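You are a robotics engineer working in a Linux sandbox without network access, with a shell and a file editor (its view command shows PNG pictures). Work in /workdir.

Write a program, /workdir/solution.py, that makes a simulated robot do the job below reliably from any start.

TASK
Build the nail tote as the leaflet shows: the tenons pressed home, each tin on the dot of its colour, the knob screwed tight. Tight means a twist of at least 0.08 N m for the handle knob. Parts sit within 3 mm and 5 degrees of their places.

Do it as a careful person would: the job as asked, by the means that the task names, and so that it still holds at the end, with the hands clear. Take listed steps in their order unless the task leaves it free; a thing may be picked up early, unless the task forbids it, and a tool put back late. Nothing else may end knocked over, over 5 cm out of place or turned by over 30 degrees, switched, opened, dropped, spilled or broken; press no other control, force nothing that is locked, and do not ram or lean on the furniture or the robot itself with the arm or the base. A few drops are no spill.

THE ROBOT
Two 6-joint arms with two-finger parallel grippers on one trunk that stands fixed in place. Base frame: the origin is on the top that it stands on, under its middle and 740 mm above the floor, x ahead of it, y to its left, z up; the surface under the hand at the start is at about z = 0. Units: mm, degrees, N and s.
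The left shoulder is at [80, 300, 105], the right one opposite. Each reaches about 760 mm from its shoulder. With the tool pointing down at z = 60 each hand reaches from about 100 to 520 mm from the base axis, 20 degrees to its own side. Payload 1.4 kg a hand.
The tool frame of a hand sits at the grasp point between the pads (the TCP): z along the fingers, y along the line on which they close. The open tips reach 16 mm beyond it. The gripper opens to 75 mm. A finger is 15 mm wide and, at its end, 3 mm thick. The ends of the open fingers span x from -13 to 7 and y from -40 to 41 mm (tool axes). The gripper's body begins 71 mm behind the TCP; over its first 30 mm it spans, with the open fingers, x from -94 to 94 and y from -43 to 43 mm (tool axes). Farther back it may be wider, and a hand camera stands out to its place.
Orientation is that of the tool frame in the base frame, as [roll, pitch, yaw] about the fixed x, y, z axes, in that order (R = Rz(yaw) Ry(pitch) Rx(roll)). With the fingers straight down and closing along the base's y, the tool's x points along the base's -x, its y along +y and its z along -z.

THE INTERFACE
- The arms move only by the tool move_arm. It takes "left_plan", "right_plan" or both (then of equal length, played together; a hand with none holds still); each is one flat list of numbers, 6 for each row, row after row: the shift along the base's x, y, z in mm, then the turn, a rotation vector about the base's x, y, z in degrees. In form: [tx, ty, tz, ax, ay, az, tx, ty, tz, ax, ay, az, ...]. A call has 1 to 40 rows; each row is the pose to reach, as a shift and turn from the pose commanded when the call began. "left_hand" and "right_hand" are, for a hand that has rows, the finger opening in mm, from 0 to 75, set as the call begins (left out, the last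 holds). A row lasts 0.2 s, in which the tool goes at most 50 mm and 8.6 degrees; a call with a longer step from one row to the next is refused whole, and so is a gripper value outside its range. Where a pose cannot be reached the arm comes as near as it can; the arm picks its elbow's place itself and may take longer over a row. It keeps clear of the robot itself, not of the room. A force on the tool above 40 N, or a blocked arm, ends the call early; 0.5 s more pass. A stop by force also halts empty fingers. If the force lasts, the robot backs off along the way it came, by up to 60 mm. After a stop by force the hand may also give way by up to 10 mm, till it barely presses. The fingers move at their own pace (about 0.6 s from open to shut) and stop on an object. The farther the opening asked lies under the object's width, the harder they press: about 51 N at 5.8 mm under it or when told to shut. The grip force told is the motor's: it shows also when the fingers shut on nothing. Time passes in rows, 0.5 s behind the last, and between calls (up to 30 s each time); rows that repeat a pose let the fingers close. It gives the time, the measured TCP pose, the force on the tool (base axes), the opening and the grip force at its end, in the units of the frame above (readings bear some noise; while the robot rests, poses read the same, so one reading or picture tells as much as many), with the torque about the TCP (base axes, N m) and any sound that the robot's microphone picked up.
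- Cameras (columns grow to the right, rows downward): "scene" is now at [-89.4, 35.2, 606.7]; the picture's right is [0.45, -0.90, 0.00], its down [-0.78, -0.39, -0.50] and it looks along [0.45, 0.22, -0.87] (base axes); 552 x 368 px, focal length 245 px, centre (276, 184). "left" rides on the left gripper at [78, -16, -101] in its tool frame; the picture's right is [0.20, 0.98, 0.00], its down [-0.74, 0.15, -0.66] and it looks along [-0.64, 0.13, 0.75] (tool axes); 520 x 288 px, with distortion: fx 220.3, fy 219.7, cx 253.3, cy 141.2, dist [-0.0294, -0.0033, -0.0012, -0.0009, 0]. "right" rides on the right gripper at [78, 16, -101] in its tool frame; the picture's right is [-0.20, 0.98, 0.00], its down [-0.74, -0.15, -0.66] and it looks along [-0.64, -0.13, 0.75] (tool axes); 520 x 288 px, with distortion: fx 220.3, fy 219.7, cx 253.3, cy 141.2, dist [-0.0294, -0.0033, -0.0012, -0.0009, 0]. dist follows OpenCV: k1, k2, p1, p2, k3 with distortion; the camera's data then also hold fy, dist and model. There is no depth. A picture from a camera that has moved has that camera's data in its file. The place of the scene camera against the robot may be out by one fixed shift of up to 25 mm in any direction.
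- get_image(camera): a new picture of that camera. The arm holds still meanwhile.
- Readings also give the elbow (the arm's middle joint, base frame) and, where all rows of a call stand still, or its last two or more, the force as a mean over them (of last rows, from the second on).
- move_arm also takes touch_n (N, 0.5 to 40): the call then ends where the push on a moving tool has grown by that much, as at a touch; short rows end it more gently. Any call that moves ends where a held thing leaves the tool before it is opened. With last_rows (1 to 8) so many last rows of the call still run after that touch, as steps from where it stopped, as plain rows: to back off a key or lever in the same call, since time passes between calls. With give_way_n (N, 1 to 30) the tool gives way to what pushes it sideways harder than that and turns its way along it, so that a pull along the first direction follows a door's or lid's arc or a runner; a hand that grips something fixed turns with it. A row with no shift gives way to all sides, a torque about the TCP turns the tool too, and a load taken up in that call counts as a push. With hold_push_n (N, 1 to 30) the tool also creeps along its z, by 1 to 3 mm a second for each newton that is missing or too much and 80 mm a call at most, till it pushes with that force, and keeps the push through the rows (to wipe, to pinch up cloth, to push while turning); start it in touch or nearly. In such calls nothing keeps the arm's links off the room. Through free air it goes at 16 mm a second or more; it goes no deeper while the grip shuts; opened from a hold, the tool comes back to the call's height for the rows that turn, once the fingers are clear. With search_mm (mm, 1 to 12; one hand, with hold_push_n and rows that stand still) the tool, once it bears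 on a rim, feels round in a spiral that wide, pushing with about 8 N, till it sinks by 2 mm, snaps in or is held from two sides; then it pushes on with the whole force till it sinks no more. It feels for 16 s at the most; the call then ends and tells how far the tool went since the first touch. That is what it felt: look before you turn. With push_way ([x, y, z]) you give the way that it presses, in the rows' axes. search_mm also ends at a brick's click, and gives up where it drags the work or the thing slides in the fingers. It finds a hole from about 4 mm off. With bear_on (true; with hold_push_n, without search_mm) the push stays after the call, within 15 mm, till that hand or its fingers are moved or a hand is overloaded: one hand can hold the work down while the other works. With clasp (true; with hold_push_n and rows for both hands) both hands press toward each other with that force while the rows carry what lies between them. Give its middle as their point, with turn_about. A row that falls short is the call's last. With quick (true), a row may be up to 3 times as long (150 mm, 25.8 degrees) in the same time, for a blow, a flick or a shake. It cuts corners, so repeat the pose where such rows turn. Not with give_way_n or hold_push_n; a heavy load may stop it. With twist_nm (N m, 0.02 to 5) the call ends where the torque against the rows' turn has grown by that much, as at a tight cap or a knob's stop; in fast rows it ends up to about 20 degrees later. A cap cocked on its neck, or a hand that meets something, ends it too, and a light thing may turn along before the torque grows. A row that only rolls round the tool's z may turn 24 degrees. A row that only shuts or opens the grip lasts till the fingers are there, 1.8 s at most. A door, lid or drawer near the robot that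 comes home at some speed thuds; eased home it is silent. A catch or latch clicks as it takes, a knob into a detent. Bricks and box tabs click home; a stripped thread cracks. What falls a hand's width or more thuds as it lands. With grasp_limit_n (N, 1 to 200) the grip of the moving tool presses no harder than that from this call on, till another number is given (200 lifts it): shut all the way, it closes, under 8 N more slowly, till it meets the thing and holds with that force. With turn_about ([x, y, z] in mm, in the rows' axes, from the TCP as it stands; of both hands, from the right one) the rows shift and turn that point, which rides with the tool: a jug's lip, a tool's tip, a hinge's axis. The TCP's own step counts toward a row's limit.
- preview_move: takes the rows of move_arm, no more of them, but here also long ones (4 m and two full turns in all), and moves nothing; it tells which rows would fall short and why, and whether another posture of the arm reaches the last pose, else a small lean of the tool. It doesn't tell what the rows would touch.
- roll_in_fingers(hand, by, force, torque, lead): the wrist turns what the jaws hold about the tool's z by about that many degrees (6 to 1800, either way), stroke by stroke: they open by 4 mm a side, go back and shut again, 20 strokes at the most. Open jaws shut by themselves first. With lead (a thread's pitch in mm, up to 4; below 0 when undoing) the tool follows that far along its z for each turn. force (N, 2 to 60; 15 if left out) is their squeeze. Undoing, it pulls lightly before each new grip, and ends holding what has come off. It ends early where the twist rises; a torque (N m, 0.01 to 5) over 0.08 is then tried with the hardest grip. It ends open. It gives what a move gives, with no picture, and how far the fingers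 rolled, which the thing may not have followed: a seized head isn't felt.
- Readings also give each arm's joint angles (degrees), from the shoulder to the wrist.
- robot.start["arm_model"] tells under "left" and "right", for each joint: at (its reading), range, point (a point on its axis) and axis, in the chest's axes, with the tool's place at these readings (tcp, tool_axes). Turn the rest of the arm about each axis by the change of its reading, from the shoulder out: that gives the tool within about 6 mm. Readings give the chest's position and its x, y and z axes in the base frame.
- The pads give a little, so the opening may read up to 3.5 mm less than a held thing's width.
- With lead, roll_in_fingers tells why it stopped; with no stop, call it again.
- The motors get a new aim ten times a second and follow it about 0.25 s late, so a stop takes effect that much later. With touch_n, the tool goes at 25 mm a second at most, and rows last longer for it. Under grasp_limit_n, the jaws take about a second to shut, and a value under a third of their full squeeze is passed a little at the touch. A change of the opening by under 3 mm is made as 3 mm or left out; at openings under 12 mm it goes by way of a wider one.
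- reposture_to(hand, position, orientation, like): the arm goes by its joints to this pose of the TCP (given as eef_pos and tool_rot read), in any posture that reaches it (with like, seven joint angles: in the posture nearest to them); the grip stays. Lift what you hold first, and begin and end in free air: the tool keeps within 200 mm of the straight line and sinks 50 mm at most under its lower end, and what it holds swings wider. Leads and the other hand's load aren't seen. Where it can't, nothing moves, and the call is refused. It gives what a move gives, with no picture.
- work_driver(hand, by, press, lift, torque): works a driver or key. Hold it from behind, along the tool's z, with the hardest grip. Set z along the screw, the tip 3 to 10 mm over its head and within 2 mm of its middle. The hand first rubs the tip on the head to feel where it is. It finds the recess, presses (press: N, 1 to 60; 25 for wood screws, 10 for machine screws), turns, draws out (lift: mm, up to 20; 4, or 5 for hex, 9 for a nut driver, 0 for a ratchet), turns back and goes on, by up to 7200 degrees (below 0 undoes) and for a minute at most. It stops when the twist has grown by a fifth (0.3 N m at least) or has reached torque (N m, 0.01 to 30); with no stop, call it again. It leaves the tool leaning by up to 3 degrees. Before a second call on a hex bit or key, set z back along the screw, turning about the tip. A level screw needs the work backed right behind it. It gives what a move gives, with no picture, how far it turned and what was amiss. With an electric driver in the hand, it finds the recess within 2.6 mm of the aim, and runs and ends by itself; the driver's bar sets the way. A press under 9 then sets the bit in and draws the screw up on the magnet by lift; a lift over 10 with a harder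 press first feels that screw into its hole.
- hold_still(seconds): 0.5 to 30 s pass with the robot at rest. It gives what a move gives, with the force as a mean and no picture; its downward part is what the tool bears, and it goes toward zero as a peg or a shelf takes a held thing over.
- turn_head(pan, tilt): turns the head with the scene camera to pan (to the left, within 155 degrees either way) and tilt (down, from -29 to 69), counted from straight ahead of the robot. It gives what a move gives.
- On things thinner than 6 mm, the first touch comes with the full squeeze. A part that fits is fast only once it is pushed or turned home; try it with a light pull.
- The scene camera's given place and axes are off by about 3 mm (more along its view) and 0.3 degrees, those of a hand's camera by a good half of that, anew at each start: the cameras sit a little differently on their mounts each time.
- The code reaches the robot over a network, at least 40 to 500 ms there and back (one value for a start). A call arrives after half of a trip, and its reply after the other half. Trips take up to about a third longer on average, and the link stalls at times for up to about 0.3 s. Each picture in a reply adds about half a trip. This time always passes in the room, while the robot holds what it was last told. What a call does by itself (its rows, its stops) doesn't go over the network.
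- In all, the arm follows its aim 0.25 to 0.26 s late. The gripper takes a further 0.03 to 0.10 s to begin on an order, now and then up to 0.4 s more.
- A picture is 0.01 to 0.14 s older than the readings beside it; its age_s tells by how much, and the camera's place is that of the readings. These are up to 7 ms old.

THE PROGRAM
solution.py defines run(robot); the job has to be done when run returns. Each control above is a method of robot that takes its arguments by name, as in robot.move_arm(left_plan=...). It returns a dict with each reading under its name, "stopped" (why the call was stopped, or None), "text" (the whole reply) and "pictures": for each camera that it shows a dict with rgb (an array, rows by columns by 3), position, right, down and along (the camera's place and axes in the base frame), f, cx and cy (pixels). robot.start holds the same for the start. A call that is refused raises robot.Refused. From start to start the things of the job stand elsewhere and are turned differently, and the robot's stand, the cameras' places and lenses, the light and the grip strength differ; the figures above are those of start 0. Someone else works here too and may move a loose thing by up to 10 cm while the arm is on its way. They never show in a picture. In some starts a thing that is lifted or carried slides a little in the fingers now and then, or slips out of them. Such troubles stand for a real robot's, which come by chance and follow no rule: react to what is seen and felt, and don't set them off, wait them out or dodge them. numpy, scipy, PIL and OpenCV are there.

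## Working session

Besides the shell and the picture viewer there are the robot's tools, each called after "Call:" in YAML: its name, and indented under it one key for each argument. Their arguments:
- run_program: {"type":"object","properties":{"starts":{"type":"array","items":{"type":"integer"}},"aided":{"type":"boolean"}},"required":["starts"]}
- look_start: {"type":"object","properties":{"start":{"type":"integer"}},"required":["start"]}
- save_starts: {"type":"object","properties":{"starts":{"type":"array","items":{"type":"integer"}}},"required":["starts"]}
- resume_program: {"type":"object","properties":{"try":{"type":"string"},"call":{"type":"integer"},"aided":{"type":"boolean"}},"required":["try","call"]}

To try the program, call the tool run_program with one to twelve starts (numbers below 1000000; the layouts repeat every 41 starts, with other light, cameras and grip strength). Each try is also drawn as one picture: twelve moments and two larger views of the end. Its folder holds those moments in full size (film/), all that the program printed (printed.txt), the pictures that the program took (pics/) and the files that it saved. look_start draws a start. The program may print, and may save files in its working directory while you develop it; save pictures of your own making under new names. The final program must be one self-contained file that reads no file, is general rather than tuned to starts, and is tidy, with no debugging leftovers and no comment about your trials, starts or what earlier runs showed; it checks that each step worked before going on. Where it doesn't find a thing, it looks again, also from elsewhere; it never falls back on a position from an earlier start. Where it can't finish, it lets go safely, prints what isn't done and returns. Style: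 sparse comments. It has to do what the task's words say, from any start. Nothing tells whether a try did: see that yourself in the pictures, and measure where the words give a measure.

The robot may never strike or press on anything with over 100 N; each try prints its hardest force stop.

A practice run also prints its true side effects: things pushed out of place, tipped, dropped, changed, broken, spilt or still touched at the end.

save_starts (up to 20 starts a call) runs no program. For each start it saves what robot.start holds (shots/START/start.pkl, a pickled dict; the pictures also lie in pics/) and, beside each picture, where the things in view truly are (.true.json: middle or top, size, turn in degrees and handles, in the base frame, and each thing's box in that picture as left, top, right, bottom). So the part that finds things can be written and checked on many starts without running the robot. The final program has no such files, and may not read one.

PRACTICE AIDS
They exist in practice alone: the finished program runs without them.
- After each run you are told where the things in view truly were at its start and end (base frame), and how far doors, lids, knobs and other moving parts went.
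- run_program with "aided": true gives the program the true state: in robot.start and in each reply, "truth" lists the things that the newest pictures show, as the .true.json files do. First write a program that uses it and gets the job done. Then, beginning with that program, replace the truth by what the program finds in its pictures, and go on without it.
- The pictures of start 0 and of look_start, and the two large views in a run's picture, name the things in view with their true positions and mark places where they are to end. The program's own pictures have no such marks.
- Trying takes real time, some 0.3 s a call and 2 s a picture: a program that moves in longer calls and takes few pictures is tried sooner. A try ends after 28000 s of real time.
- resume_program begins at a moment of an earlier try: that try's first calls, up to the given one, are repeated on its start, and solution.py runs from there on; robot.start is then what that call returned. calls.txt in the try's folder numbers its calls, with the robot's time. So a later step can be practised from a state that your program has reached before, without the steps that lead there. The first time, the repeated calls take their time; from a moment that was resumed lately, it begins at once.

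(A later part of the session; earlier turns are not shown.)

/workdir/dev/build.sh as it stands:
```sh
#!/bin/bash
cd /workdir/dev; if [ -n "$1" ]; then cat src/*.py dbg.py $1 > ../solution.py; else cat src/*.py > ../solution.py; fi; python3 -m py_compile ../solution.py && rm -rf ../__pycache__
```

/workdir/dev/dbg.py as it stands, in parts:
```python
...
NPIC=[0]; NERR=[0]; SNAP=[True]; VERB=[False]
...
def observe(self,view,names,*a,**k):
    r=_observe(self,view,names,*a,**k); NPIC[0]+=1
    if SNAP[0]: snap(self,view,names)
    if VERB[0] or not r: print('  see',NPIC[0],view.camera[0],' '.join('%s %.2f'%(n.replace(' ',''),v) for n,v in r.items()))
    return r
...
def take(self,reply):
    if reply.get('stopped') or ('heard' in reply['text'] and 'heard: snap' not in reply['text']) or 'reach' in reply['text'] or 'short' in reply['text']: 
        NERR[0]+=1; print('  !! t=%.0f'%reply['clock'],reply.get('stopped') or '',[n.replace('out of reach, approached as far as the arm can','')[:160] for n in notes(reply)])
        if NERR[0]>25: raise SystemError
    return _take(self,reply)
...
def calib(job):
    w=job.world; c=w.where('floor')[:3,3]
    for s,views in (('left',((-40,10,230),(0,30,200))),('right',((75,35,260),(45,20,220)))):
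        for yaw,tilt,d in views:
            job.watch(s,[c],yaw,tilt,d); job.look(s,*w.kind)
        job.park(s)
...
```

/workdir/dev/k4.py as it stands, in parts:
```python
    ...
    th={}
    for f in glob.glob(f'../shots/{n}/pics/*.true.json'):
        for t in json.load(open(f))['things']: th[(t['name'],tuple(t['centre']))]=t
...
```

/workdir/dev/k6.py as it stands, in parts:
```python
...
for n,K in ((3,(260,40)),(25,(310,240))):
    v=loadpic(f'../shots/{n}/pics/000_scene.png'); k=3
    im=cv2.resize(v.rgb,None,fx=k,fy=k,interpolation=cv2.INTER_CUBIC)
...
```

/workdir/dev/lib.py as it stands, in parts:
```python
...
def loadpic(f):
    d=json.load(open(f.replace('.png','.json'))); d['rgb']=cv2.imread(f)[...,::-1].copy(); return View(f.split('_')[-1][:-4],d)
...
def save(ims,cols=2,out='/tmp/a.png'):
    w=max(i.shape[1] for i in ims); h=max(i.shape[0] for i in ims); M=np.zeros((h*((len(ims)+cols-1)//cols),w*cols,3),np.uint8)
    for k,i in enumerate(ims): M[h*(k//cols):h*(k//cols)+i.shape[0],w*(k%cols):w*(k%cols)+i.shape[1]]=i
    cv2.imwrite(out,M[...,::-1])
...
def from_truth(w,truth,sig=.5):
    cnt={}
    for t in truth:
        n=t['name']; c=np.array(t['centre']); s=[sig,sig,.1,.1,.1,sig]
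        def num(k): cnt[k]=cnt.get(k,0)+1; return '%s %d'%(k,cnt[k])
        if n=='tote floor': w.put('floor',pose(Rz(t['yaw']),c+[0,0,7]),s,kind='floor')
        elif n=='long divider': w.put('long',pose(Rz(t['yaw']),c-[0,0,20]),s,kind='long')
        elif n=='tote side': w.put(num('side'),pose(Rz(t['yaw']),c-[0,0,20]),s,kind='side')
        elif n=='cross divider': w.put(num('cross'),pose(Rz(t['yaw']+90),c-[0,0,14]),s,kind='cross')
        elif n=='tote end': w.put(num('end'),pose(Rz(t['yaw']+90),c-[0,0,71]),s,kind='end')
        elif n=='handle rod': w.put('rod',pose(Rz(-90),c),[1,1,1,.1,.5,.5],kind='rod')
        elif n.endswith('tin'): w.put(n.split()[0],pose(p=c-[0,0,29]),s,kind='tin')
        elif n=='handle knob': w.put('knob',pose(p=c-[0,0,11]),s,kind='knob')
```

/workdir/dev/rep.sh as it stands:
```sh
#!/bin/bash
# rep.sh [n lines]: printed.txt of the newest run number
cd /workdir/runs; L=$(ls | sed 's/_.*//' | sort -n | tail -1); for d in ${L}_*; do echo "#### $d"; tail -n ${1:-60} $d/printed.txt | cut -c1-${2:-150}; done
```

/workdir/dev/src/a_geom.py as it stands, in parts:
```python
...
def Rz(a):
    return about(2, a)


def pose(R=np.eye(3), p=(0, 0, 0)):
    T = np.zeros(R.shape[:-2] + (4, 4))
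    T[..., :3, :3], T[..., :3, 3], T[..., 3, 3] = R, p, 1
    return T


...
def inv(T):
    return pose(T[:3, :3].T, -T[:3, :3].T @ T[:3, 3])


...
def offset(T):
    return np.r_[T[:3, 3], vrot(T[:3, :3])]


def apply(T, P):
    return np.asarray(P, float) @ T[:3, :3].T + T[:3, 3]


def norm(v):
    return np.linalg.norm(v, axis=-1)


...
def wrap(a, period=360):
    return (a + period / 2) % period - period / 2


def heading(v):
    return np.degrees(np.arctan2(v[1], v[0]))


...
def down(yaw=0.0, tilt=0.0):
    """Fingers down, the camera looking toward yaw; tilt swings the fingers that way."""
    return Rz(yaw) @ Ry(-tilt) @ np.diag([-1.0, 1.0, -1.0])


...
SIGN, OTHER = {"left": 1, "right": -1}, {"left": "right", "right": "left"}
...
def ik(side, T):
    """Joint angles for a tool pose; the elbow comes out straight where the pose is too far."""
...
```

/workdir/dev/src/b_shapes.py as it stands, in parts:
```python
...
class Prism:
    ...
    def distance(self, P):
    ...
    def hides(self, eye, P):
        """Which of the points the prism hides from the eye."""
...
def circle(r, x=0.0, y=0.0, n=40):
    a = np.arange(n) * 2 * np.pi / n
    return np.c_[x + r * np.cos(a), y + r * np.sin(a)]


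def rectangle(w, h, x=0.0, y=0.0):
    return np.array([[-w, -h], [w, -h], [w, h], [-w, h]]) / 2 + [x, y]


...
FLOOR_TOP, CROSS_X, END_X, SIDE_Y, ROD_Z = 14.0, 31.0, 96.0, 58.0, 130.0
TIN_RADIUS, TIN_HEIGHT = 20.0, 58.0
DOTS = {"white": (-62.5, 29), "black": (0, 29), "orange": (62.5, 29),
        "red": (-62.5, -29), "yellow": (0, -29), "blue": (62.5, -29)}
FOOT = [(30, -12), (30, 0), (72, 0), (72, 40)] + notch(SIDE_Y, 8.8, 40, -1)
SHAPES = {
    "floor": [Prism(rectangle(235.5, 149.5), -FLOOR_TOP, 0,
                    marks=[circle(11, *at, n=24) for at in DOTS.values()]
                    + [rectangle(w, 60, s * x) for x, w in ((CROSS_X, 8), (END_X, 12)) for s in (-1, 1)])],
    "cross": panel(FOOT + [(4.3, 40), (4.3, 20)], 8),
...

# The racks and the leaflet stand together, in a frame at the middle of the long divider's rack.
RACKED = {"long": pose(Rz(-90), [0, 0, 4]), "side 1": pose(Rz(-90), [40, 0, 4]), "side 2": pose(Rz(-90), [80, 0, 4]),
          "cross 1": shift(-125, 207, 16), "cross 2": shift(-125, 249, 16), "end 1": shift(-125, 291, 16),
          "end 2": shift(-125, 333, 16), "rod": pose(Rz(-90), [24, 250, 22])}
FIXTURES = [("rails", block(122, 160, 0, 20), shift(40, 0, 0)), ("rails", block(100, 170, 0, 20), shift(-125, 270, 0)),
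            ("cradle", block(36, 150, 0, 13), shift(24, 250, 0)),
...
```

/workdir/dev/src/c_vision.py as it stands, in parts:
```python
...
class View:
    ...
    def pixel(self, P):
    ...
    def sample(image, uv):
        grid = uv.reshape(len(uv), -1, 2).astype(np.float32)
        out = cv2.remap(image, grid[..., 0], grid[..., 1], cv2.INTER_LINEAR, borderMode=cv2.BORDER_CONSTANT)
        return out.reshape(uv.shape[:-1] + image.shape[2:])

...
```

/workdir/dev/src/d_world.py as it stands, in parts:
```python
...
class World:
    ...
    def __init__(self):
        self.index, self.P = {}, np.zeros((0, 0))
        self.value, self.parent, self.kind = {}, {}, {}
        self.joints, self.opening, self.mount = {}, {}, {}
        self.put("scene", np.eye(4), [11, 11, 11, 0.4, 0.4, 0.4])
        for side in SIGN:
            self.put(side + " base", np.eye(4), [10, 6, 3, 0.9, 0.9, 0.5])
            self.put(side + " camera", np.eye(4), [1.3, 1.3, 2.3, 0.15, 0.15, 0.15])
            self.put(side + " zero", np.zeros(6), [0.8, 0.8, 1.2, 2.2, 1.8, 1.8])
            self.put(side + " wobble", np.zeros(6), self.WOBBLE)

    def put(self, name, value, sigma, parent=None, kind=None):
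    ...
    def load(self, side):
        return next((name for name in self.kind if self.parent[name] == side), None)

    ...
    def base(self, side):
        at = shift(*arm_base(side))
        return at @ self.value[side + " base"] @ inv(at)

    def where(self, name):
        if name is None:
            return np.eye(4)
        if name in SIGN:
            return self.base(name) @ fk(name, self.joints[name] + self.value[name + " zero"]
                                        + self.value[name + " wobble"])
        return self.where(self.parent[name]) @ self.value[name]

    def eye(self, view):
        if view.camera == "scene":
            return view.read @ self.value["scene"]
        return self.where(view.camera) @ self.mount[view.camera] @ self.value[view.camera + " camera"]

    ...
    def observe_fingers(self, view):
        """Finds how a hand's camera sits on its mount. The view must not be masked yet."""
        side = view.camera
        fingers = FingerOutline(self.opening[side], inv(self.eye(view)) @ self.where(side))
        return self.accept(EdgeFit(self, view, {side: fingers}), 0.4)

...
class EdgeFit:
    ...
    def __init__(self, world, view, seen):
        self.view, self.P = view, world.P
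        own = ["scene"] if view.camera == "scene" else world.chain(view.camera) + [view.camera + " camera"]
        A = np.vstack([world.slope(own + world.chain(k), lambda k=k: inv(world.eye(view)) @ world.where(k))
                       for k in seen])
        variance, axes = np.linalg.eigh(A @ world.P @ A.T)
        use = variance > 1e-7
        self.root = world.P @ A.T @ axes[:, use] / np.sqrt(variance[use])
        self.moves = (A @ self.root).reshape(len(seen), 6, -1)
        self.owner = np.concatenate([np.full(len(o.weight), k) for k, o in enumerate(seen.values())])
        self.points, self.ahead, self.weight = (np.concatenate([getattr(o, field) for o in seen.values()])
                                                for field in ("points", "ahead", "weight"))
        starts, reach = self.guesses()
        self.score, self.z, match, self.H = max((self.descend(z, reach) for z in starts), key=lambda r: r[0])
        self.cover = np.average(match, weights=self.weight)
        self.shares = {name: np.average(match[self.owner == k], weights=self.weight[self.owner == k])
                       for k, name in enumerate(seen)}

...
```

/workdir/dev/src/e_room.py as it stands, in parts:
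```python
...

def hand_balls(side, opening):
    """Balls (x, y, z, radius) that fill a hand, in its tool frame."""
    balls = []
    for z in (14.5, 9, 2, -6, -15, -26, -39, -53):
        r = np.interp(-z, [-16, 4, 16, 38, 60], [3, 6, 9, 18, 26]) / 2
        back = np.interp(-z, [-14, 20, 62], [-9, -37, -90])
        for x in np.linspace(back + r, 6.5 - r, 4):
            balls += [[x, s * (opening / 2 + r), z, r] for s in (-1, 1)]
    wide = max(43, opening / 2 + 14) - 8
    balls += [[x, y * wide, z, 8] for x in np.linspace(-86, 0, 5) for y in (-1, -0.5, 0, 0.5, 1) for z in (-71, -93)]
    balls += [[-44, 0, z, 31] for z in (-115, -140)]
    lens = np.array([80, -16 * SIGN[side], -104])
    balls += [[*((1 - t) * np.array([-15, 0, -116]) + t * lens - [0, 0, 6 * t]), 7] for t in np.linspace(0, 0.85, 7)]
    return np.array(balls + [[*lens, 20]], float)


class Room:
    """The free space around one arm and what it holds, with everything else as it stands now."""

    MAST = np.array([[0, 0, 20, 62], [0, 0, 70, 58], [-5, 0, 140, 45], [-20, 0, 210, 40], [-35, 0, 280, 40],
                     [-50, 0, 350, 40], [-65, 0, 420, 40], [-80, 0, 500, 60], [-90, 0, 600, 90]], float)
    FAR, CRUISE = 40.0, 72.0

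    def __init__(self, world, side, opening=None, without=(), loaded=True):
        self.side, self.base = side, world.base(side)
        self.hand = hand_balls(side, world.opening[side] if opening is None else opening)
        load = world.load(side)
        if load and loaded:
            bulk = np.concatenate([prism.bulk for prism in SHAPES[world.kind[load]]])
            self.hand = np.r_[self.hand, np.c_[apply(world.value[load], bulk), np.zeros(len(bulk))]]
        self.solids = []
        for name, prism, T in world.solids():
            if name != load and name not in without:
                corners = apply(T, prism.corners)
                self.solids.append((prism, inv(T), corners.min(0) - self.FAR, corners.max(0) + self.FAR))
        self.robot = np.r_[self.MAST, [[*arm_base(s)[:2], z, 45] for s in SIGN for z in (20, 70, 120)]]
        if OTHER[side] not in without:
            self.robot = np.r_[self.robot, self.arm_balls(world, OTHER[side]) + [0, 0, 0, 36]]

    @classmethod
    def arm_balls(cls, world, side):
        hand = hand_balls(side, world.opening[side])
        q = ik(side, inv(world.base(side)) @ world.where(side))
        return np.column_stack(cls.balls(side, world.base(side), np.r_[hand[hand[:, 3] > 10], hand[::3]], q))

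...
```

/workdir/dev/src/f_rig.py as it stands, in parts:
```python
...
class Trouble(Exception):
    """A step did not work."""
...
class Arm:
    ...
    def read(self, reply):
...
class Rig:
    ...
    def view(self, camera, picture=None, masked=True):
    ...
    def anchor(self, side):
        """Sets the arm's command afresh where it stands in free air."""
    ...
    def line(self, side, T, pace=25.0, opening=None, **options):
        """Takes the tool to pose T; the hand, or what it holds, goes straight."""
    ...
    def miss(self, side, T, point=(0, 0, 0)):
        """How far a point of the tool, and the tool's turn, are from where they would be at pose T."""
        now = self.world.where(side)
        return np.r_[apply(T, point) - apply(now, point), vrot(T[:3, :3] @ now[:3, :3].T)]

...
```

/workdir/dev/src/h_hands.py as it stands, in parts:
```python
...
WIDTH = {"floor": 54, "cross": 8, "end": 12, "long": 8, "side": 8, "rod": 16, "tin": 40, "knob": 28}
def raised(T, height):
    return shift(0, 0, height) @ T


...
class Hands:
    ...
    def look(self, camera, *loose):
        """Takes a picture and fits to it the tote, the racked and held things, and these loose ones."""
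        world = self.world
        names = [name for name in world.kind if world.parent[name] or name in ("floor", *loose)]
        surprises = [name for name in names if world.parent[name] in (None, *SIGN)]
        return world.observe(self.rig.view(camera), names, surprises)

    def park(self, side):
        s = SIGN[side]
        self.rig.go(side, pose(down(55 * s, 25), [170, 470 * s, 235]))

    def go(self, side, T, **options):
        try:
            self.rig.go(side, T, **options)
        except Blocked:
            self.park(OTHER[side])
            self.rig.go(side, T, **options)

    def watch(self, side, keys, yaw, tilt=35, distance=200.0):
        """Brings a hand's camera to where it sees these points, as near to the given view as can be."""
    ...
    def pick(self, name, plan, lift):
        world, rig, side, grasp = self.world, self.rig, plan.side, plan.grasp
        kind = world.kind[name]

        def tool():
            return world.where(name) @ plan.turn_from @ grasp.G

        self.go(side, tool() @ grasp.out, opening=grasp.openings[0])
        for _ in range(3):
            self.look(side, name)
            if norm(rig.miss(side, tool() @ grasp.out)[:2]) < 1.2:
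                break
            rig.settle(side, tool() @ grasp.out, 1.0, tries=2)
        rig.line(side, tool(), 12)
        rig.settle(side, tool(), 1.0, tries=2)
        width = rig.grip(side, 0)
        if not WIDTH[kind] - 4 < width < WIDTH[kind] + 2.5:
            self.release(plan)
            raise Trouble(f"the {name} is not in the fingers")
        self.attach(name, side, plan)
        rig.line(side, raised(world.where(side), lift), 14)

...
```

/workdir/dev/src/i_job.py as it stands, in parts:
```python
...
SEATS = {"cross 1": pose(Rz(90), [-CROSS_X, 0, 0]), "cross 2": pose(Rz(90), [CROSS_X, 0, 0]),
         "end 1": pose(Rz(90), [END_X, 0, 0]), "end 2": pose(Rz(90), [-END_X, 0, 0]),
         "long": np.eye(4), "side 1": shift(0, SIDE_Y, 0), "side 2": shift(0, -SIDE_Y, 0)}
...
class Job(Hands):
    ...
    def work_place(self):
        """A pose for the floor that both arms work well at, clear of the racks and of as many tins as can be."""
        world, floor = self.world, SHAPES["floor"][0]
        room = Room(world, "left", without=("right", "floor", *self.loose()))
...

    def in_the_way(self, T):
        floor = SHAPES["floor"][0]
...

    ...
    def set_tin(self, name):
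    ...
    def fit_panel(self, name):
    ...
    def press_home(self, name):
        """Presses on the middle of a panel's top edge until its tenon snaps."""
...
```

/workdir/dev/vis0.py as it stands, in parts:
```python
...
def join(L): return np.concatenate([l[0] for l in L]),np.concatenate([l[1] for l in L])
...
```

View /workdir/runs/016_start4/film.png

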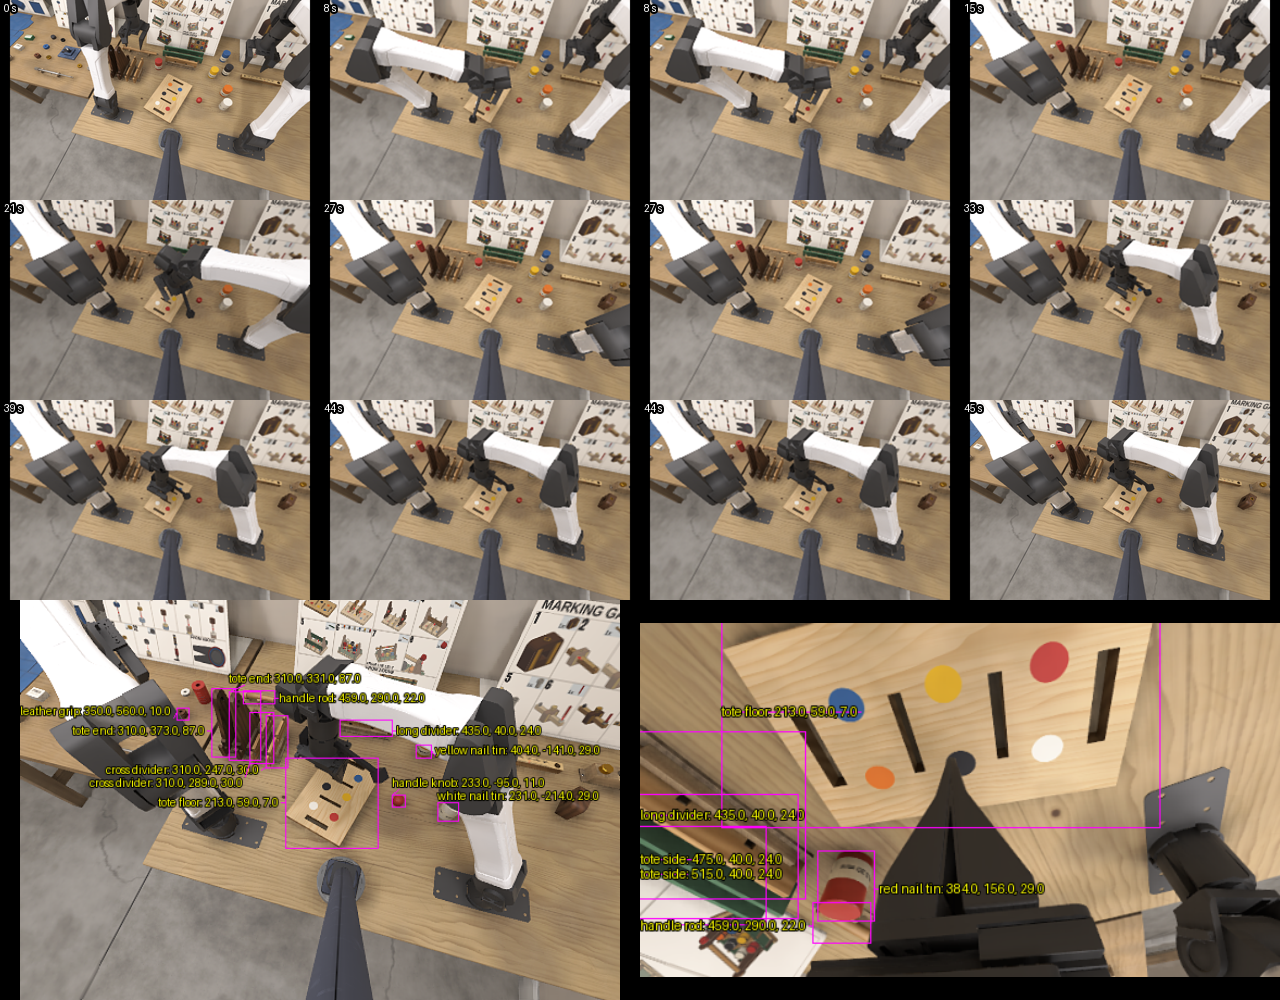

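```bash
cd /workdir/runs; head -20 016_start0/printed.txt; cat 016_start4/calls.txt | cut -c1-200| tail -8; ls 016_start4 016_start4/film
```

```text
floor [209.7 120.3  14.    0.   -0.  -90.1] -> [225.  70.  14.   0.   0. -90.] ['white']
floor [224.9  69.4  14.    0.1  -0.1 -90.3] pic 11
== cross 1 pic 11 t 83.5
  tenon (1, -1, 1) [ 1.   2.2  3.9  1.3 10.8 10.6] [ 2.7 -5.1  1.4 -1.1 -0.3 -0.3]
  press cross 1 17 True
== cross 2 pic 20 t 139.0
  tenon (1, 1, 1) [ 1.   3.8  2.7  2.1 12.2 11.4] [ 0.4  2.9  1.1  1.  -0.3  0.4]
  press cross 2 17 True
== end 1 pic 29 t 201.2
  tenon (1, 1, 1) [4.4 5.5 5.4 5.6 2.1 2.7] [ 9.2  8.5  9.5  0.9 -1.5  0.1]
  tenon (-1, 1, 1) [ 0.6  4.8  6.2  6.   9.8 10. ] [-3.5  5.7  2.1  0.8  0.4 -0.6]
  press end 1 17 True
== end 2 pic 41 t 283.3
  tenon (-1, -1, 1) [ 2.6  4.4  3.2  2.6  9.2 10.4] [-1.8 -1.6  1.6 -0.6  0.2  0.6]
  press end 2 17 True
== long pic 49 t 335.4
  notch [ 0.1 -0.1 44.5  0.2 -0.2  0.2] [ 0.4 -0.1 10.6  0.   0.1 -0.3]
== side 1 pic 56 t 379.2
  notch [-0.3  0.4 43.9  0.2  0.3  0.2] [ 1.   1.5 -0.   0.4 -0.5 -0.2]
== side 2 pic 64 t 413.4
17 35.9 s get_image
18 37.1 s move_arm
19 37.2 s get_image
20 38.8 s move_arm
21 39.8 s move_arm
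22 40.8 s move_arm
23 42.4 s move_arm
24 44.5 s move_arm
016_start4:
calls.txt
film
film.png
o001_l.jpg
o002_l.jpg
o003_r.jpg
o004_r.jpg
o005_r.jpg
o006_r.jpg
o007_r.jpg
pics
printed.txt
solution.py

016_start4/film:
00_0s.png
01_8s.png
02_8s.png
03_15s.png
04_21s.png
05_27s.png
06_27s.png
07_33s.png
08_39s.png
09_44s.png
10_44s.png
11_45s.png
```

```bash
cd /workdir/dev
cat > m1.py <<'E'
from lib import *
ims=[]
for n in range(0,30,2)[:12]:
    im=cv2.imread(f'../shots/{n}/pics/000_scene.png')[60:310,160:520,::-1]
    im=cv2.resize(im,(400,278),interpolation=cv2.INTER_CUBIC); cv2.putText(im,str(n),(5,20),0,.7,(255,0,255),2); ims.append(im)
save(ims,4)
E
python3 m1.py; ls ../shots/3/pics
```

```text
000_left.json
000_left.png
000_left.true.json
000_right.json
000_right.png
000_right.true.json
000_scene.json
000_scene.png
000_scene.true.json
```

View /tmp/a.png

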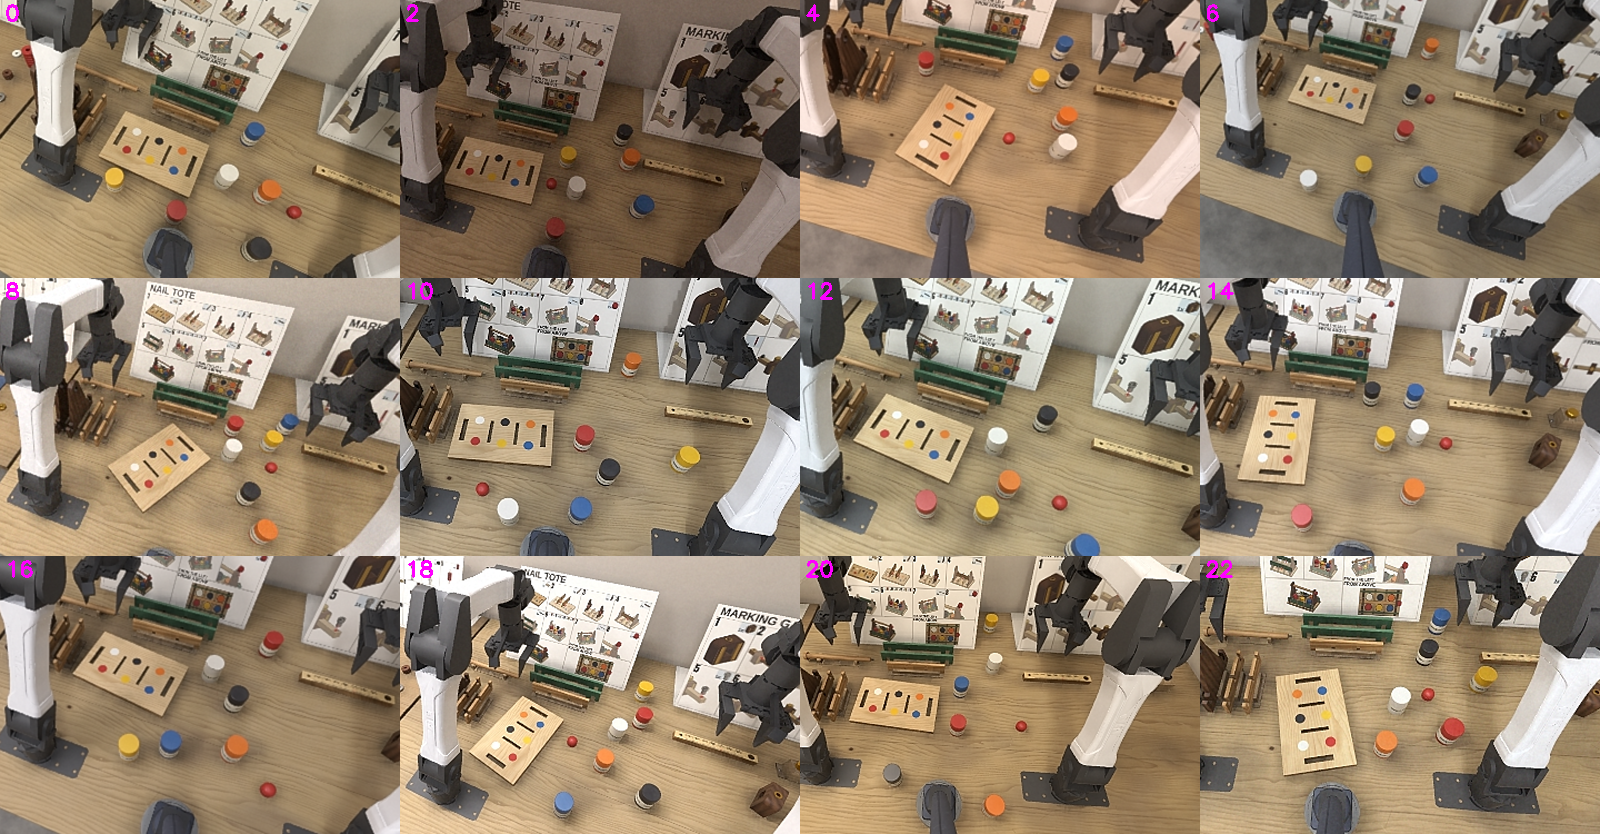

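```bash
cd /workdir/dev; cat > m2.py <<'E'
from lib import *
import collections
STEP=2.5
AREA=np.stack(np.meshgrid(np.arange(-60,700,STEP),np.arange(-440,460,STEP),indexing='ij'),-1)
def level(v,eye,h):
    P=apply(inv(eye),np.dstack([AREA,np.full(AREA.shape[:2],h)])); uv=v.pixel(P)
    return v.sample(v.rgb.astype(np.float32),uv),(v.sample(v.free,uv)>0)&(P[...,2]>30),uv
cols=collections.defaultdict(list)
for n in range(30):
    v=loadpic(f'../shots/{n}/pics/000_scene.png'); tr=json.load(open(f'../shots/{n}/pics/000_scene.true.json'))['things']
    im,ok,_=level(v,v.read,0); m=ok&(abs(AREA[...,0]-220)<200)&(abs(AREA[...,1]+30)<220); tab=np.median(im[m],0)
    cols['table'].append(tab)
    for t in tr:
        nm=t['name']
        if 'tin' in nm or 'knob' in nm:
            b=t['box'] if 'box' in t else None
            c=np.array(t['centre'],float); c[2]=58 if 'tin' in nm else 14
            uv=v.pixel(apply(inv(v.read),c)); u0=v.pixel(apply(inv(v.read),t['centre']))
            bc=np.array([(b[0]+b[2])/2,(b[1]+b[3])/2])-.5; uv=uv+bc-u0
            x,y=np.round(uv).astype(int); col=np.median(v.rgb[y-2:y+3,x-2:x+3].reshape(-1,3),0)
            cols[nm.split()[0]].append(np.log((col+8)/(tab+8)))
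        if nm=='tote side':
            b=t['box']; pat=v.rgb[int(b[1]):int(b[3]),int(b[0]):int(b[2])].reshape(-1,3).astype(float); l=np.log((pat+8)/(tab+8)); g=l[:,1]-l[:,0]
            cols['green'].append(np.median(l[g>np.percentile(g,80)],0))
M=np.array([[1,1,1],[3,-3,0],[1.5,1.5,-3]])/3
for k,a in cols.items():
    a=np.array(a)
    if k!='table': a=a@M.T
    print(k,len(a),'med',np.median(a,0),'p5',np.percentile(a,4,0),'p95',np.percentile(a,96,0))
E
python3 m2.py; python3 -c "
import json;d=json.load(open('/workdir/shots/3/pics/000_scene.true.json'));print(d.keys());print(d['things'][:2])"
```

```text
table 30 med [169.36 139.61 108.07] p5 [134.97 115.18  83.82] p95 [191.09 162.93 124.76]
green 60 med [-1.03 -0.48 -0.2 ] p5 [-1.19 -0.53 -0.23] p95 [-0.96 -0.43 -0.16]
red 30 med [-0.42  0.8   0.25] p5 [-0.48  0.5   0.02] p95 [-0.08  0.85  0.28]
yellow 30 med [-0.03  0.06  0.91] p5 [-0.24  0.02  0.5 ] p95 [0.24 0.08 0.99]
blue 30 med [-0.28 -0.53 -0.91] p5 [-0.46 -0.57 -0.96] p95 [-0.14 -0.38 -0.73]
white 30 med [ 0.49 -0.13 -0.29] p5 [ 0.44 -0.15 -0.32] p95 [ 0.56 -0.11 -0.25]
black 30 med [-0.75 -0.11 -0.33] p5 [-0.93 -0.16 -0.36] p95 [-0.27 -0.09 -0.3 ]
orange 30 med [-0.14  0.42  0.66] p5 [-0.23  0.33  0.34] p95 [0.08 0.44 0.76]
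handle 30 med [-0.27  0.68  0.16] p5 [-0.44  0.62  0.1 ] p95 [-0.16  0.72  0.23]
dict_keys(['time_s', 'things'])
[{'name': 'tote floor', 'centre': [260.0, 70.0, 7.0], 'size': [236.0, 150.0, 14.0], 'yaw': -90.0, 'tilt': 0, 'foot_top_z': [0.0, 14.0], 'box': [229, 168, 321, 227]}, {'name': 'long divider', 'centre': [385.0, 40.0, 24.0], 'size': [178.0, 8.0, 40.0], 'yaw': -90.0, 'tilt': 0, 'foot_top_z': [4.0, 44.0], 'box': [263, 150, 324, 167]}]
```

```bash
cd /workdir/dev; cat > src/g_find.py <<'E'
# ---------------------------------------------------------------- finding things

# Red, green and blue as shares of the bare table's, which takes out the light's colour and strength.
PAINT = {"red": (1.12, 0.49, 0.57), "yellow": (1.33, 1.25, 0.52), "blue": (0.39, 0.67, 1.28),
         "orange": (1.31, 0.86, 0.54), "white": (1.39, 1.58, 1.98), "black": (0.37, 0.41, 0.54),
         "knob": (1.08, 0.52, 0.63), "green": (0.26, 0.42, 0.41), "wood": (1.15, 1.15, 1.15), "slot": (0.5, 0.5, 0.5)}


def shade(ratio):
    return np.log(ratio) @ np.array([[0.14, 1, 0.5], [0.14, -1, 0.5], [0.14, 0, -1]], np.float32)


class Survey:
    """A picture spread out on level planes over the table, as if seen from straight above."""

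    STEP = 2.5
    GRID = np.stack(np.meshgrid(np.arange(-120, 720, STEP), np.arange(-480, 520, STEP), indexing="ij"), -1)

    def __init__(self, world, view):
        self.world, self.view, self.eye = world, view, world.eye(view)
        self.bare = 1.0
        colours, seen = self.level(0)
        middle = seen & (abs(self.GRID - [220, -30]) < [230, 300]).all(-1)
        self.bare = np.median(colours[middle], 0) if middle.any() else np.full(3, 150, np.float32)

    def level(self, height):
        P = apply(inv(self.eye), np.dstack([self.GRID, np.full(self.GRID.shape[:2], height)]))
        uv = self.view.pixel(P)
        seen = (self.view.sample(self.view.free, uv) > 0) & (P[..., 2] > 30) & (norm(P) < 4 * (self.eye[2, 3] - height))
        return (self.view.sample(self.view.rgb, uv).astype(np.float32) + 8) / self.bare, seen

    @staticmethod
    def likeness(colours, name):
        """From 0 to 1: how like a paint each colour is, with or without gloss on it."""
        paints = [shade(PAINT[name] + gloss * np.array(PAINT["white"])) for gloss in (0, 0.07, 0.15, 0.24)]
        return np.exp(-np.min([np.square(shade(colours) - paint).sum(-1) for paint in paints], 0) / 0.07)

    def stencil(self, size, yaw, *patches):
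        """A square of the plane with these outlines, turned by yaw, filled with their values."""
        n = int(size / 2 / self.STEP)
        image = np.zeros((2 * n + 1, 2 * n + 1, np.size(patches[0][1])), np.float32)
        for loop, value in patches:
            corners = (loop @ Rz(yaw)[:2, :2].T / self.STEP + n)[:, ::-1]
            cv2.fillPoly(image, [np.round(corners * 16).astype(np.int32)], np.atleast_1d(value).tolist(), shift=4)
        return image

    def best(self, scores, yaws, height):
        k, *cell = np.unravel_index(np.argmax(scores), np.shape(scores))
        return pose(Rz(yaws[k]), [*self.GRID[tuple(cell)], height]), scores[k][tuple(cell)]

    def floor(self):
        """The best place for the floor's pattern of dots and slots, and how well it matches."""
        colours, seen = self.level(FLOOR_TOP)
        image = (shade(colours) * seen[..., None]).astype(np.float32)
        image = (image - cv2.GaussianBlur(image, (0, 0), 6)) * seen[..., None]
        marks = [(circle(11, *at), shade(PAINT[name])) for name, at in DOTS.items()]
        marks += [(slot, shade(PAINT["slot"])) for slot in SLOTS]
        yaws, scores = np.arange(-180, 180, 5), []
        for yaw in yaws:
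            inside = self.stencil(260, yaw, (rectangle(225, 120), 1))
            pattern = cv2.GaussianBlur(self.stencil(260, yaw, *marks), (0, 0), 1.2)
            pattern = (pattern - cv2.GaussianBlur(pattern, (0, 0), 6)) * inside
            match = sum(cv2.filter2D(image[..., k], -1, pattern[..., k]) for k in range(3))
            energy = cv2.filter2D(np.square(image).sum(-1), -1, inside)
            scores.append(match / np.sqrt((np.maximum(energy, 0) + 5) * np.square(pattern).sum()))
        return self.best(scores, yaws, FLOOR_TOP)

    def racks(self):
        """The best place for the two green sides in their rack, and how well it matches."""
        colours, seen = self.level(44)
        green = (self.likeness(colours, "green") * seen).astype(np.float32)
        yaws, scores = np.arange(-20, 21, 4), []
        for yaw in yaws:
            pattern = self.stencil(340, yaw, (rectangle(110, 270, 46), -1), (rectangle(76, 230, 46), 1))
            scores.append(cv2.filter2D(green, -1, pattern) / (pattern > 0).sum())
        return self.best(scores, yaws, 0)

    def round_thing(self, name):
        """The best place for a tin's lid or the knob: a disc of its colour, in the open, with an edge all round."""
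        radius, height = (14, 12) if name == "knob" else (TIN_RADIUS, TIN_HEIGHT)
        colours, seen = self.level(height)
        disc = self.stencil(60, 0, (circle(radius - 5), 1))
        score = cv2.filter2D((self.likeness(colours, name) * seen).astype(np.float32), -1, disc / disc.sum())
        rim = []
        for way in circle(1, n=16):
            inner, outer = (np.roll(shade(colours), tuple(-np.round(way * r / self.STEP).astype(int)), (0, 1))
                            for r in (radius - 5, radius + 4))
            rim.append(np.minimum(norm(inner - outer) / 0.25, 1))
        score *= np.mean(rim, 0) ** 2
        solids = [(prism, inv(T)) for other, prism, T in self.world.solids() if other != name]
        while score.max() > 0.1:
            T, match = self.best([score], [0], 0)
            top = T[None, :3, 3] + [0, 0, height]
            if not any(prism.hides(apply(back, self.eye[:3, 3]), apply(back, top))[0]
                       or prism.distance(apply(back, top * [1, 1, 0.5]))[0] < radius - 8 for prism, back in solids):
                return T, match
            score[norm(self.GRID - T[:2, 3]) < 10] = 0
        return np.eye(4), 0.0


E
python3 - <<'E'
import re
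p='/workdir/dev/src/b_shapes.py'; s=open(p).read()
s=s.replace('''FOOT = [''','''SLOTS = [rectangle(width, 60, s * x) for x, width in ((CROSS_X, 8), (END_X, 12)) for s in (-1, 1)]
FOOT = [''')
s=s.replace('''marks=[circle(11, *at, n=24) for at in DOTS.values()]
                    + [rectangle(w, 60, s * x) for x, w in ((CROSS_X, 8), (END_X, 12)) for s in (-1, 1)])],''','''marks=[circle(11, *at, n=24) for at in DOTS.values()] + SLOTS)],''')
s=s.replace("}\n\n\n\n# The racks","}\n\n# The racks")
open(p,'w').write(s)
p='/workdir/dev/src/d_world.py'; s=open(p).read()
s=s.replace('''self.put("scene", np.eye(4), [11, 11, 11, 0.4, 0.4, 0.4])''','''self.put("head", np.eye(4), [11, 11, 11, 0, 0, 0])
        self.put("scene", np.eye(4), [2, 2, 4, 0.35, 0.35, 0.35])''')
s=s.replace('return view.read @ self.value["scene"]','return self.value["head"] @ view.read @ self.value["scene"]')
s=s.replace('own = ["scene"] if','own = ["head", "scene"] if')
open(p,'w').write(s)
E
cat > m3.py <<'E'
from lib import *
import sys
class R: pass
for n in [int(a) for a in sys.argv[1:]] or range(30):
    r=R(); r.start=pickle.load(open(f'../shots/{n}/start.pkl','rb')); j=Job(r); w=j.world; t0=time.time()
    tr={t['name']:t for f in glob.glob(f'../shots/{n}/pics/*.true.json') for t in json.load(open(f))['things']}
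    v=j.rig.view('scene',r.start['pictures']['scene']); S=Survey(w,v)
    T,m=S.floor(); t=tr['tote floor']; e=T[:2,3]-t['centre'][:2]; out='%2d F %.2f (%3.0f %3.0f %3.0f)'%(n,m,*e,wrap(heading(T[:,0])-t['yaw']))
    w.put('floor',T,[12,12,.1,.1,.1,3],kind='floor')
    T,m=S.racks(); t=tr['long divider']; out+=' R %.2f (%3.0f %3.0f %3.0f)'%(m,*(T[:2,3]-t['centre'][:2]-e),heading(T[:,0]))
    w.put('racks',T,[12,12,.1,.05,.05,3])
    for k,T in RACKED.items(): w.put(k,T,[1,.7,.3,1.5,.1,.4],'racks',k.split()[0])
    for k in (*DOTS,'knob'):
        T,m=S.round_thing(k); t=tr.get(k+' nail tin' if k!='knob' else 'handle knob')
        d=norm(T[:2,3]-t['centre'][:2]-e) if t else -1
        out+=' %s %.2f%s'%(k[:3],m,'   ' if d<16 else '!%d'%d)
        if m>.3: w.put(k,T,[10,10,.1,.1,.1,0],kind='tin' if k!='knob' else k)
    print(out,'%.1f'%(time.time()-t0))
E
python3 m3.py
```

```text
 0 F 0.80 (  2  -5   0) R 0.62 (  2   0   0) whi 0.81    bla 0.96    ora 0.95    red 0.88    yel 0.97    blu 0.94    kno 0.86    3.0
 1 F 0.72 (-20   1  -1) R 0.65 ( -0   2   0) whi 0.88    bla 0.91    ora 0.96    red 0.95    yel 0.97    blu 0.90    kno 0.80    3.1
 2 F 0.68 ( -2  10  -2) R 0.60 (  4   0   0) whi 0.93    bla 0.92    ora 0.94    red 0.90    yel 0.96    blu 0.88    kno 0.84    3.0
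 3 F 0.81 (  0 -15   0) R 0.62 (  0  -2   0) whi 0.90    bla 0.93    ora 0.94    red 0.96    yel 0.96    blu 0.93    kno 0.87    3.0
 4 F 0.72 (  4   5   2) R 0.65 (  3   2   0) whi 0.82    bla 0.96    ora 0.90    red 0.91    yel 0.95    blu 0.84    kno 0.87    2.9
 5 F 0.79 ( -1 -14  -2) R 0.65 (  4   2   0) whi 0.95    bla 0.97    ora 0.97    red 0.96    yel 0.97    blu 0.00!573 kno 0.89    3.0
 6 F 0.75 (  1  -9   1) R 0.64 (  2   4   0) whi 0.99    bla 0.94    ora 0.94    red 0.93    yel 0.94    blu 0.96    kno 0.84    2.9
 7 F 0.71 (-10   8  -3) R 0.64 (  2  -0   0) whi 0.86    bla 0.95    ora 0.73    red 0.95    yel 0.97    blu 0.87!19 kno 0.86    2.8
 8 F 0.72 ( -4  -4  -2) R 0.60 (  2  -1   0) whi 0.85    bla 0.97    ora 0.97    red 0.95    yel 0.91    blu 0.83!19 kno 0.86    2.8
 9 F 0.69 (-10 -22  -1) R 0.64 (  2   2   0) whi 0.64    bla 0.96    ora 0.92    red 0.92    yel 0.92    blu 0.97    kno 0.80    2.7
10 F 0.76 (  1  -4   0) R 0.63 (  2   2   0) whi 1.00    bla 0.97    ora 0.97    red 0.95    yel 0.94    blu 0.95    kno 0.85    2.9
11 F 0.76 (-11  -8   3) R 0.60 (  4  -2   0) whi 0.94    bla 0.85    ora 0.91    red 0.89    yel 0.94    blu 0.31!18 kno 0.90    2.8
12 F 0.76 (-15  -2   0) R 0.62 (  2   2   0) whi 0.94    bla 0.94    ora 0.98    red 0.85    yel 0.96    blu 0.95    kno 0.85    2.8
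13 F 0.74 ( -8  -7  -2) R 0.61 (  2   2   0) whi 0.43!442 bla 0.95    ora 0.96    red 0.95    yel 0.92    blu 0.94    kno 0.90    3.0
14 F 0.73 ( -8 -16  -1) R 0.64 (  0   4   0) whi 0.87    bla 0.95    ora 0.96    red 0.76    yel 0.94    blu 0.92!16 kno 0.87    2.8
15 F 0.74 (  0 -12   0) R 0.65 (  2  -1   0) whi 0.99    bla 0.98    ora 0.95    red 0.95    yel 0.96    blu 0.95    kno 0.86    2.6
16 F 0.72 ( -7 -16   3) R 0.65 (  2  -4   0) whi 0.84    bla 0.95    ora 0.96    red 0.96    yel 0.98    blu 0.98    kno 0.85    2.7
17 F 0.76 (  8  -0   2) R 0.62 (  2   0   0) whi 0.89    bla 0.97    ora 0.97    red 0.98    yel 0.98    blu 0.89!19 kno 0.87    2.6
18 F 0.61 ( -9   4  -2) R 0.55 ( -1   1   0) whi 0.92    bla 0.97    ora 0.96    red 0.96    yel 0.96    blu 0.95    kno 0.83    2.5
19 F 0.69 ( -4  -2   1) R 0.66 ( -1  -1   0) whi 0.80    bla 0.95    ora 0.95    red 0.90    yel 0.96    blu 0.93    kno 0.86    2.7
20 F 0.63 ( -4 -12  -1) R 0.57 ( -0   2   0) whi 0.94    bla 0.89    ora 0.98    red 0.97    yel 0.82    blu 0.95    kno 0.80    2.7
21 F 0.74 (-19   4   3) R 0.56 (  2  -2   0) whi 0.90    bla 0.96    ora 0.96    red 0.95    yel 0.83    blu 0.91    kno 0.86    2.8
22 F 0.61 (-12   4   2) R 0.61 (  2  -1   0) whi 0.88    bla 0.94    ora 0.97    red 0.96    yel 0.91    blu 0.88    kno 0.83    2.7
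23 F 0.80 (-16  -0   0) R 0.61 (  3   0   0) whi 0.99    bla 0.97    ora 0.89    red 0.95    yel 0.93    blu 0.83    kno 0.87    2.8
24 F 0.73 ( -9  -2   2) R 0.61 (  6   0   0) whi 0.85    bla 0.97    ora 0.97    red 0.96    yel 0.97    blu 0.96    kno 0.89    2.7
25 F 0.67 ( -5 -12   0) R 0.65 (  2  -5   0) whi 0.94    bla 0.96    ora 0.93    red 0.95    yel 0.92    blu 0.95    kno 0.86    2.6
26 F 0.66 ( -4   0   0) R 0.65 ( -0   0   0) whi 0.91    bla 0.95    ora 0.96    red 0.93    yel 0.93    blu 0.97    kno 0.83    2.5
27 F 0.68 ( -5  -8  -1) R 0.48 (  0 -10   0) whi 0.92    bla 0.93    ora 0.92    red 0.94    yel 0.97    blu 0.93    kno 0.83    2.7
28 F 0.71 (  6  -9   3) R 0.61 (  4   2   0) whi 0.84    bla 0.86    ora 0.95    red 0.94    yel 0.87    blu 0.95    kno 0.84    2.7
29 F 0.75 ( -8  -8  -1) R 0.63 (  0   2   0) whi 0.85    bla 0.97    ora 0.93    red 0.95    yel 0.96    blu 0.94    kno 0.88    2.8
```

```bash
cd /workdir/dev
python3 - <<'E'
def sub(f,a,b):
    p='/workdir/dev/src/'+f; s=open(p).read(); assert s.count(a)==1,(f,a,s.count(a)); open(p,'w').write(s.replace(a,b))
sub('e_room.py','''        if OTHER[side] not in without:
            self.robot = np.r_[self.robot, self.arm_balls(world, OTHER[side]) + [0, 0, 0, 36]]

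    @classmethod
    def arm_balls(cls, world, side):
        hand = hand_balls(side, world.opening[side])
        q = ik(side, inv(world.base(side)) @ world.where(side))
''','''        self.robot = np.r_[self.robot, self.arm_balls(world, OTHER[side], OTHER[side] in without) + [0, 0, 0, 36]]

    @classmethod
    def arm_balls(cls, world, side, parked=False):
        hand = hand_balls(side, world.opening[side])
        q = ik(side, inv(world.base(side)) @ (PARKED[side] if parked else world.where(side)))
''')
sub('e_room.py','''def hand_balls(side, opening):''','''PARKED = {side: pose(down(55 * s, 25), [170, 470 * s, 235]) for side, s in SIGN.items()}


def hand_balls(side, opening):''')
sub('e_room.py','''with everything else as it stands now."""''','''with everything else as it stands now.

    Things named in without are left out; the other arm, if named there, counts as parked.
    """''')
sub('h_hands.py','''        s = SIGN[side]
        self.rig.go(side, pose(down(55 * s, 25), [170, 470 * s, 235]))
''','''        if norm(self.rig.miss(side, PARKED[side])) > 30:
            self.rig.go(side, PARKED[side])
''')
sub('h_hands.py','''    def park(self, side):''','''    def spot(self, view, names):
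        """Looks for these things anywhere in a picture. Returns those that it has not found."""
        world, survey, missing = self.world, Survey(self.world, view), []
        for name in names:
            if name == "floor":
                T, match = survey.floor()
                if match > 0.45:
                    world.put(name, T, [12, 12, 0.1, 0.1, 0.1, 3], kind=name)
            elif name == "racks":
                T, match = survey.racks()
                if match > 0.35:
                    world.put(name, T, [12, 12, 0.1, 0.05, 0.05, 3])
                    for part, place in RACKED.items():
                        world.put(part, place, [1, 0.7, 0.3, 1.5, 0.1, 0.4], name, part.split()[0])
            else:
                T, match = survey.round_thing(name)
                if match > 0.55:
                    world.put(name, T, [10, 10, 0.1, 0.1, 0.1, 0], kind="tin" if name in DOTS else name)
            if match <= {"floor": 0.45, "racks": 0.35}.get(name, 0.55):
                missing.append(name)
            else:
                r=world.observe(view, list(RACKED) if name == "racks" else [name])
        return missing

    def find(self, *names):
        """Finds things from the head, and then from the hands, with the arms out of the way."""
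        for side in SIGN:
            self.park(side)
        for pan in (15, -25, 50):
            self.rig.take(self.rig.robot.turn_head(pan=pan, tilt=60))
            names = self.spot(self.rig.view("scene"), names)
            if not names:
                return
        for side, x, y in [(side, x, y * s) for x, y in ((150, 100), (400, 100), (330, 300)) for side, s in SIGN.items()]:
            self.watch(side, [[x, y, 30]], -30 * SIGN[side], 30, 260)
            names = self.spot(self.rig.view(side), names)
            self.park(side)
            if not names:
                return
        raise Trouble("cannot find " + ", ".join(names))

    def park(self, side):''')
sub('h_hands.py','''            self.look(side, name)
            if norm(rig.miss''','''            if self.look(side, name).get(name, 0) < 0.35:
                raise Trouble(f"the {name} is not where it was")
            if norm(rig.miss''')
E
cat > src/k_run.py <<'E'
E
cat > ex12.py <<'E'
def ready(robot):
    job=Job(robot); rig,w=job.rig,job.world
    for s in SIGN:
        w.observe_fingers(rig.view(s,robot.start['pictures'][s],False)); rig.anchor(s)
    job.spot(rig.view('scene',robot.start['pictures']['scene']),['floor','racks',*DOTS,'knob'])
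    job.find('floor','racks',*DOTS,'knob')
    calib(job); return job,rig,w
def attempt(job,f,n):
    rig,w=job.rig,job.world
    for k in range(4):
        before=(w.value[n],w.parent[n])
        try: return f()
        except Trouble as e:
            print('  TROUBLE',n,str(e)[:60],'pic',NPIC[0],{s:(w.where(s)[:3,3],rig.arms[s].opening) for s in SIGN if w.load(s)})
            for s in SIGN:
                m=w.load(s)
                if m:
                    if rig.arms[s].opening>WIDTH[w.kind[m]]-4 and 'left the tool' not in str(e): raise
                    w.put(m,before[0],[2,2,.3,1,1,1],before[1]); rig.view(s); rig.line(s,raised(w.where(s),20),opening=40)
            if n in DOTS or n=='floor': job.find(n)
            else:
                job.park('left'); job.park('right'); job.look('scene')
                if k: raise
def run(robot):
    job,rig,w=ready(robot)
    print('floor',offset(w.where('floor')),'->',offset(job.work_place()),job.in_the_way(job.work_place()))
    attempt(job,job.set_floor,'floor')
    for n in SEATS:
        print('==',n,'pic',NPIC[0],'t',rig.reply['clock'])
        attempt(job,lambda:job.fit_panel(n),n)
        if n[0] in 'ce': job.press_home(n)
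    for n in DOTS:
        attempt(job,lambda:job.set_tin(n),n)
    job.park('left'); job.park('right')
E
cat >> dbg.py <<'E'
import sys,atexit
_out=open('log.txt','w'); _print=print
def print(*a,**k):
    _print(*a,file=_out,flush=True,**k)
    if a and any(str(a[0]).lstrip().startswith(p) for p in ('TROUBLE','!!','>>')): _print(*a,**k)
E
sed -i 's#printed.txt |#log.txt |#' rep.sh; ./build.sh ex12.py
```

```text
(no output)
```

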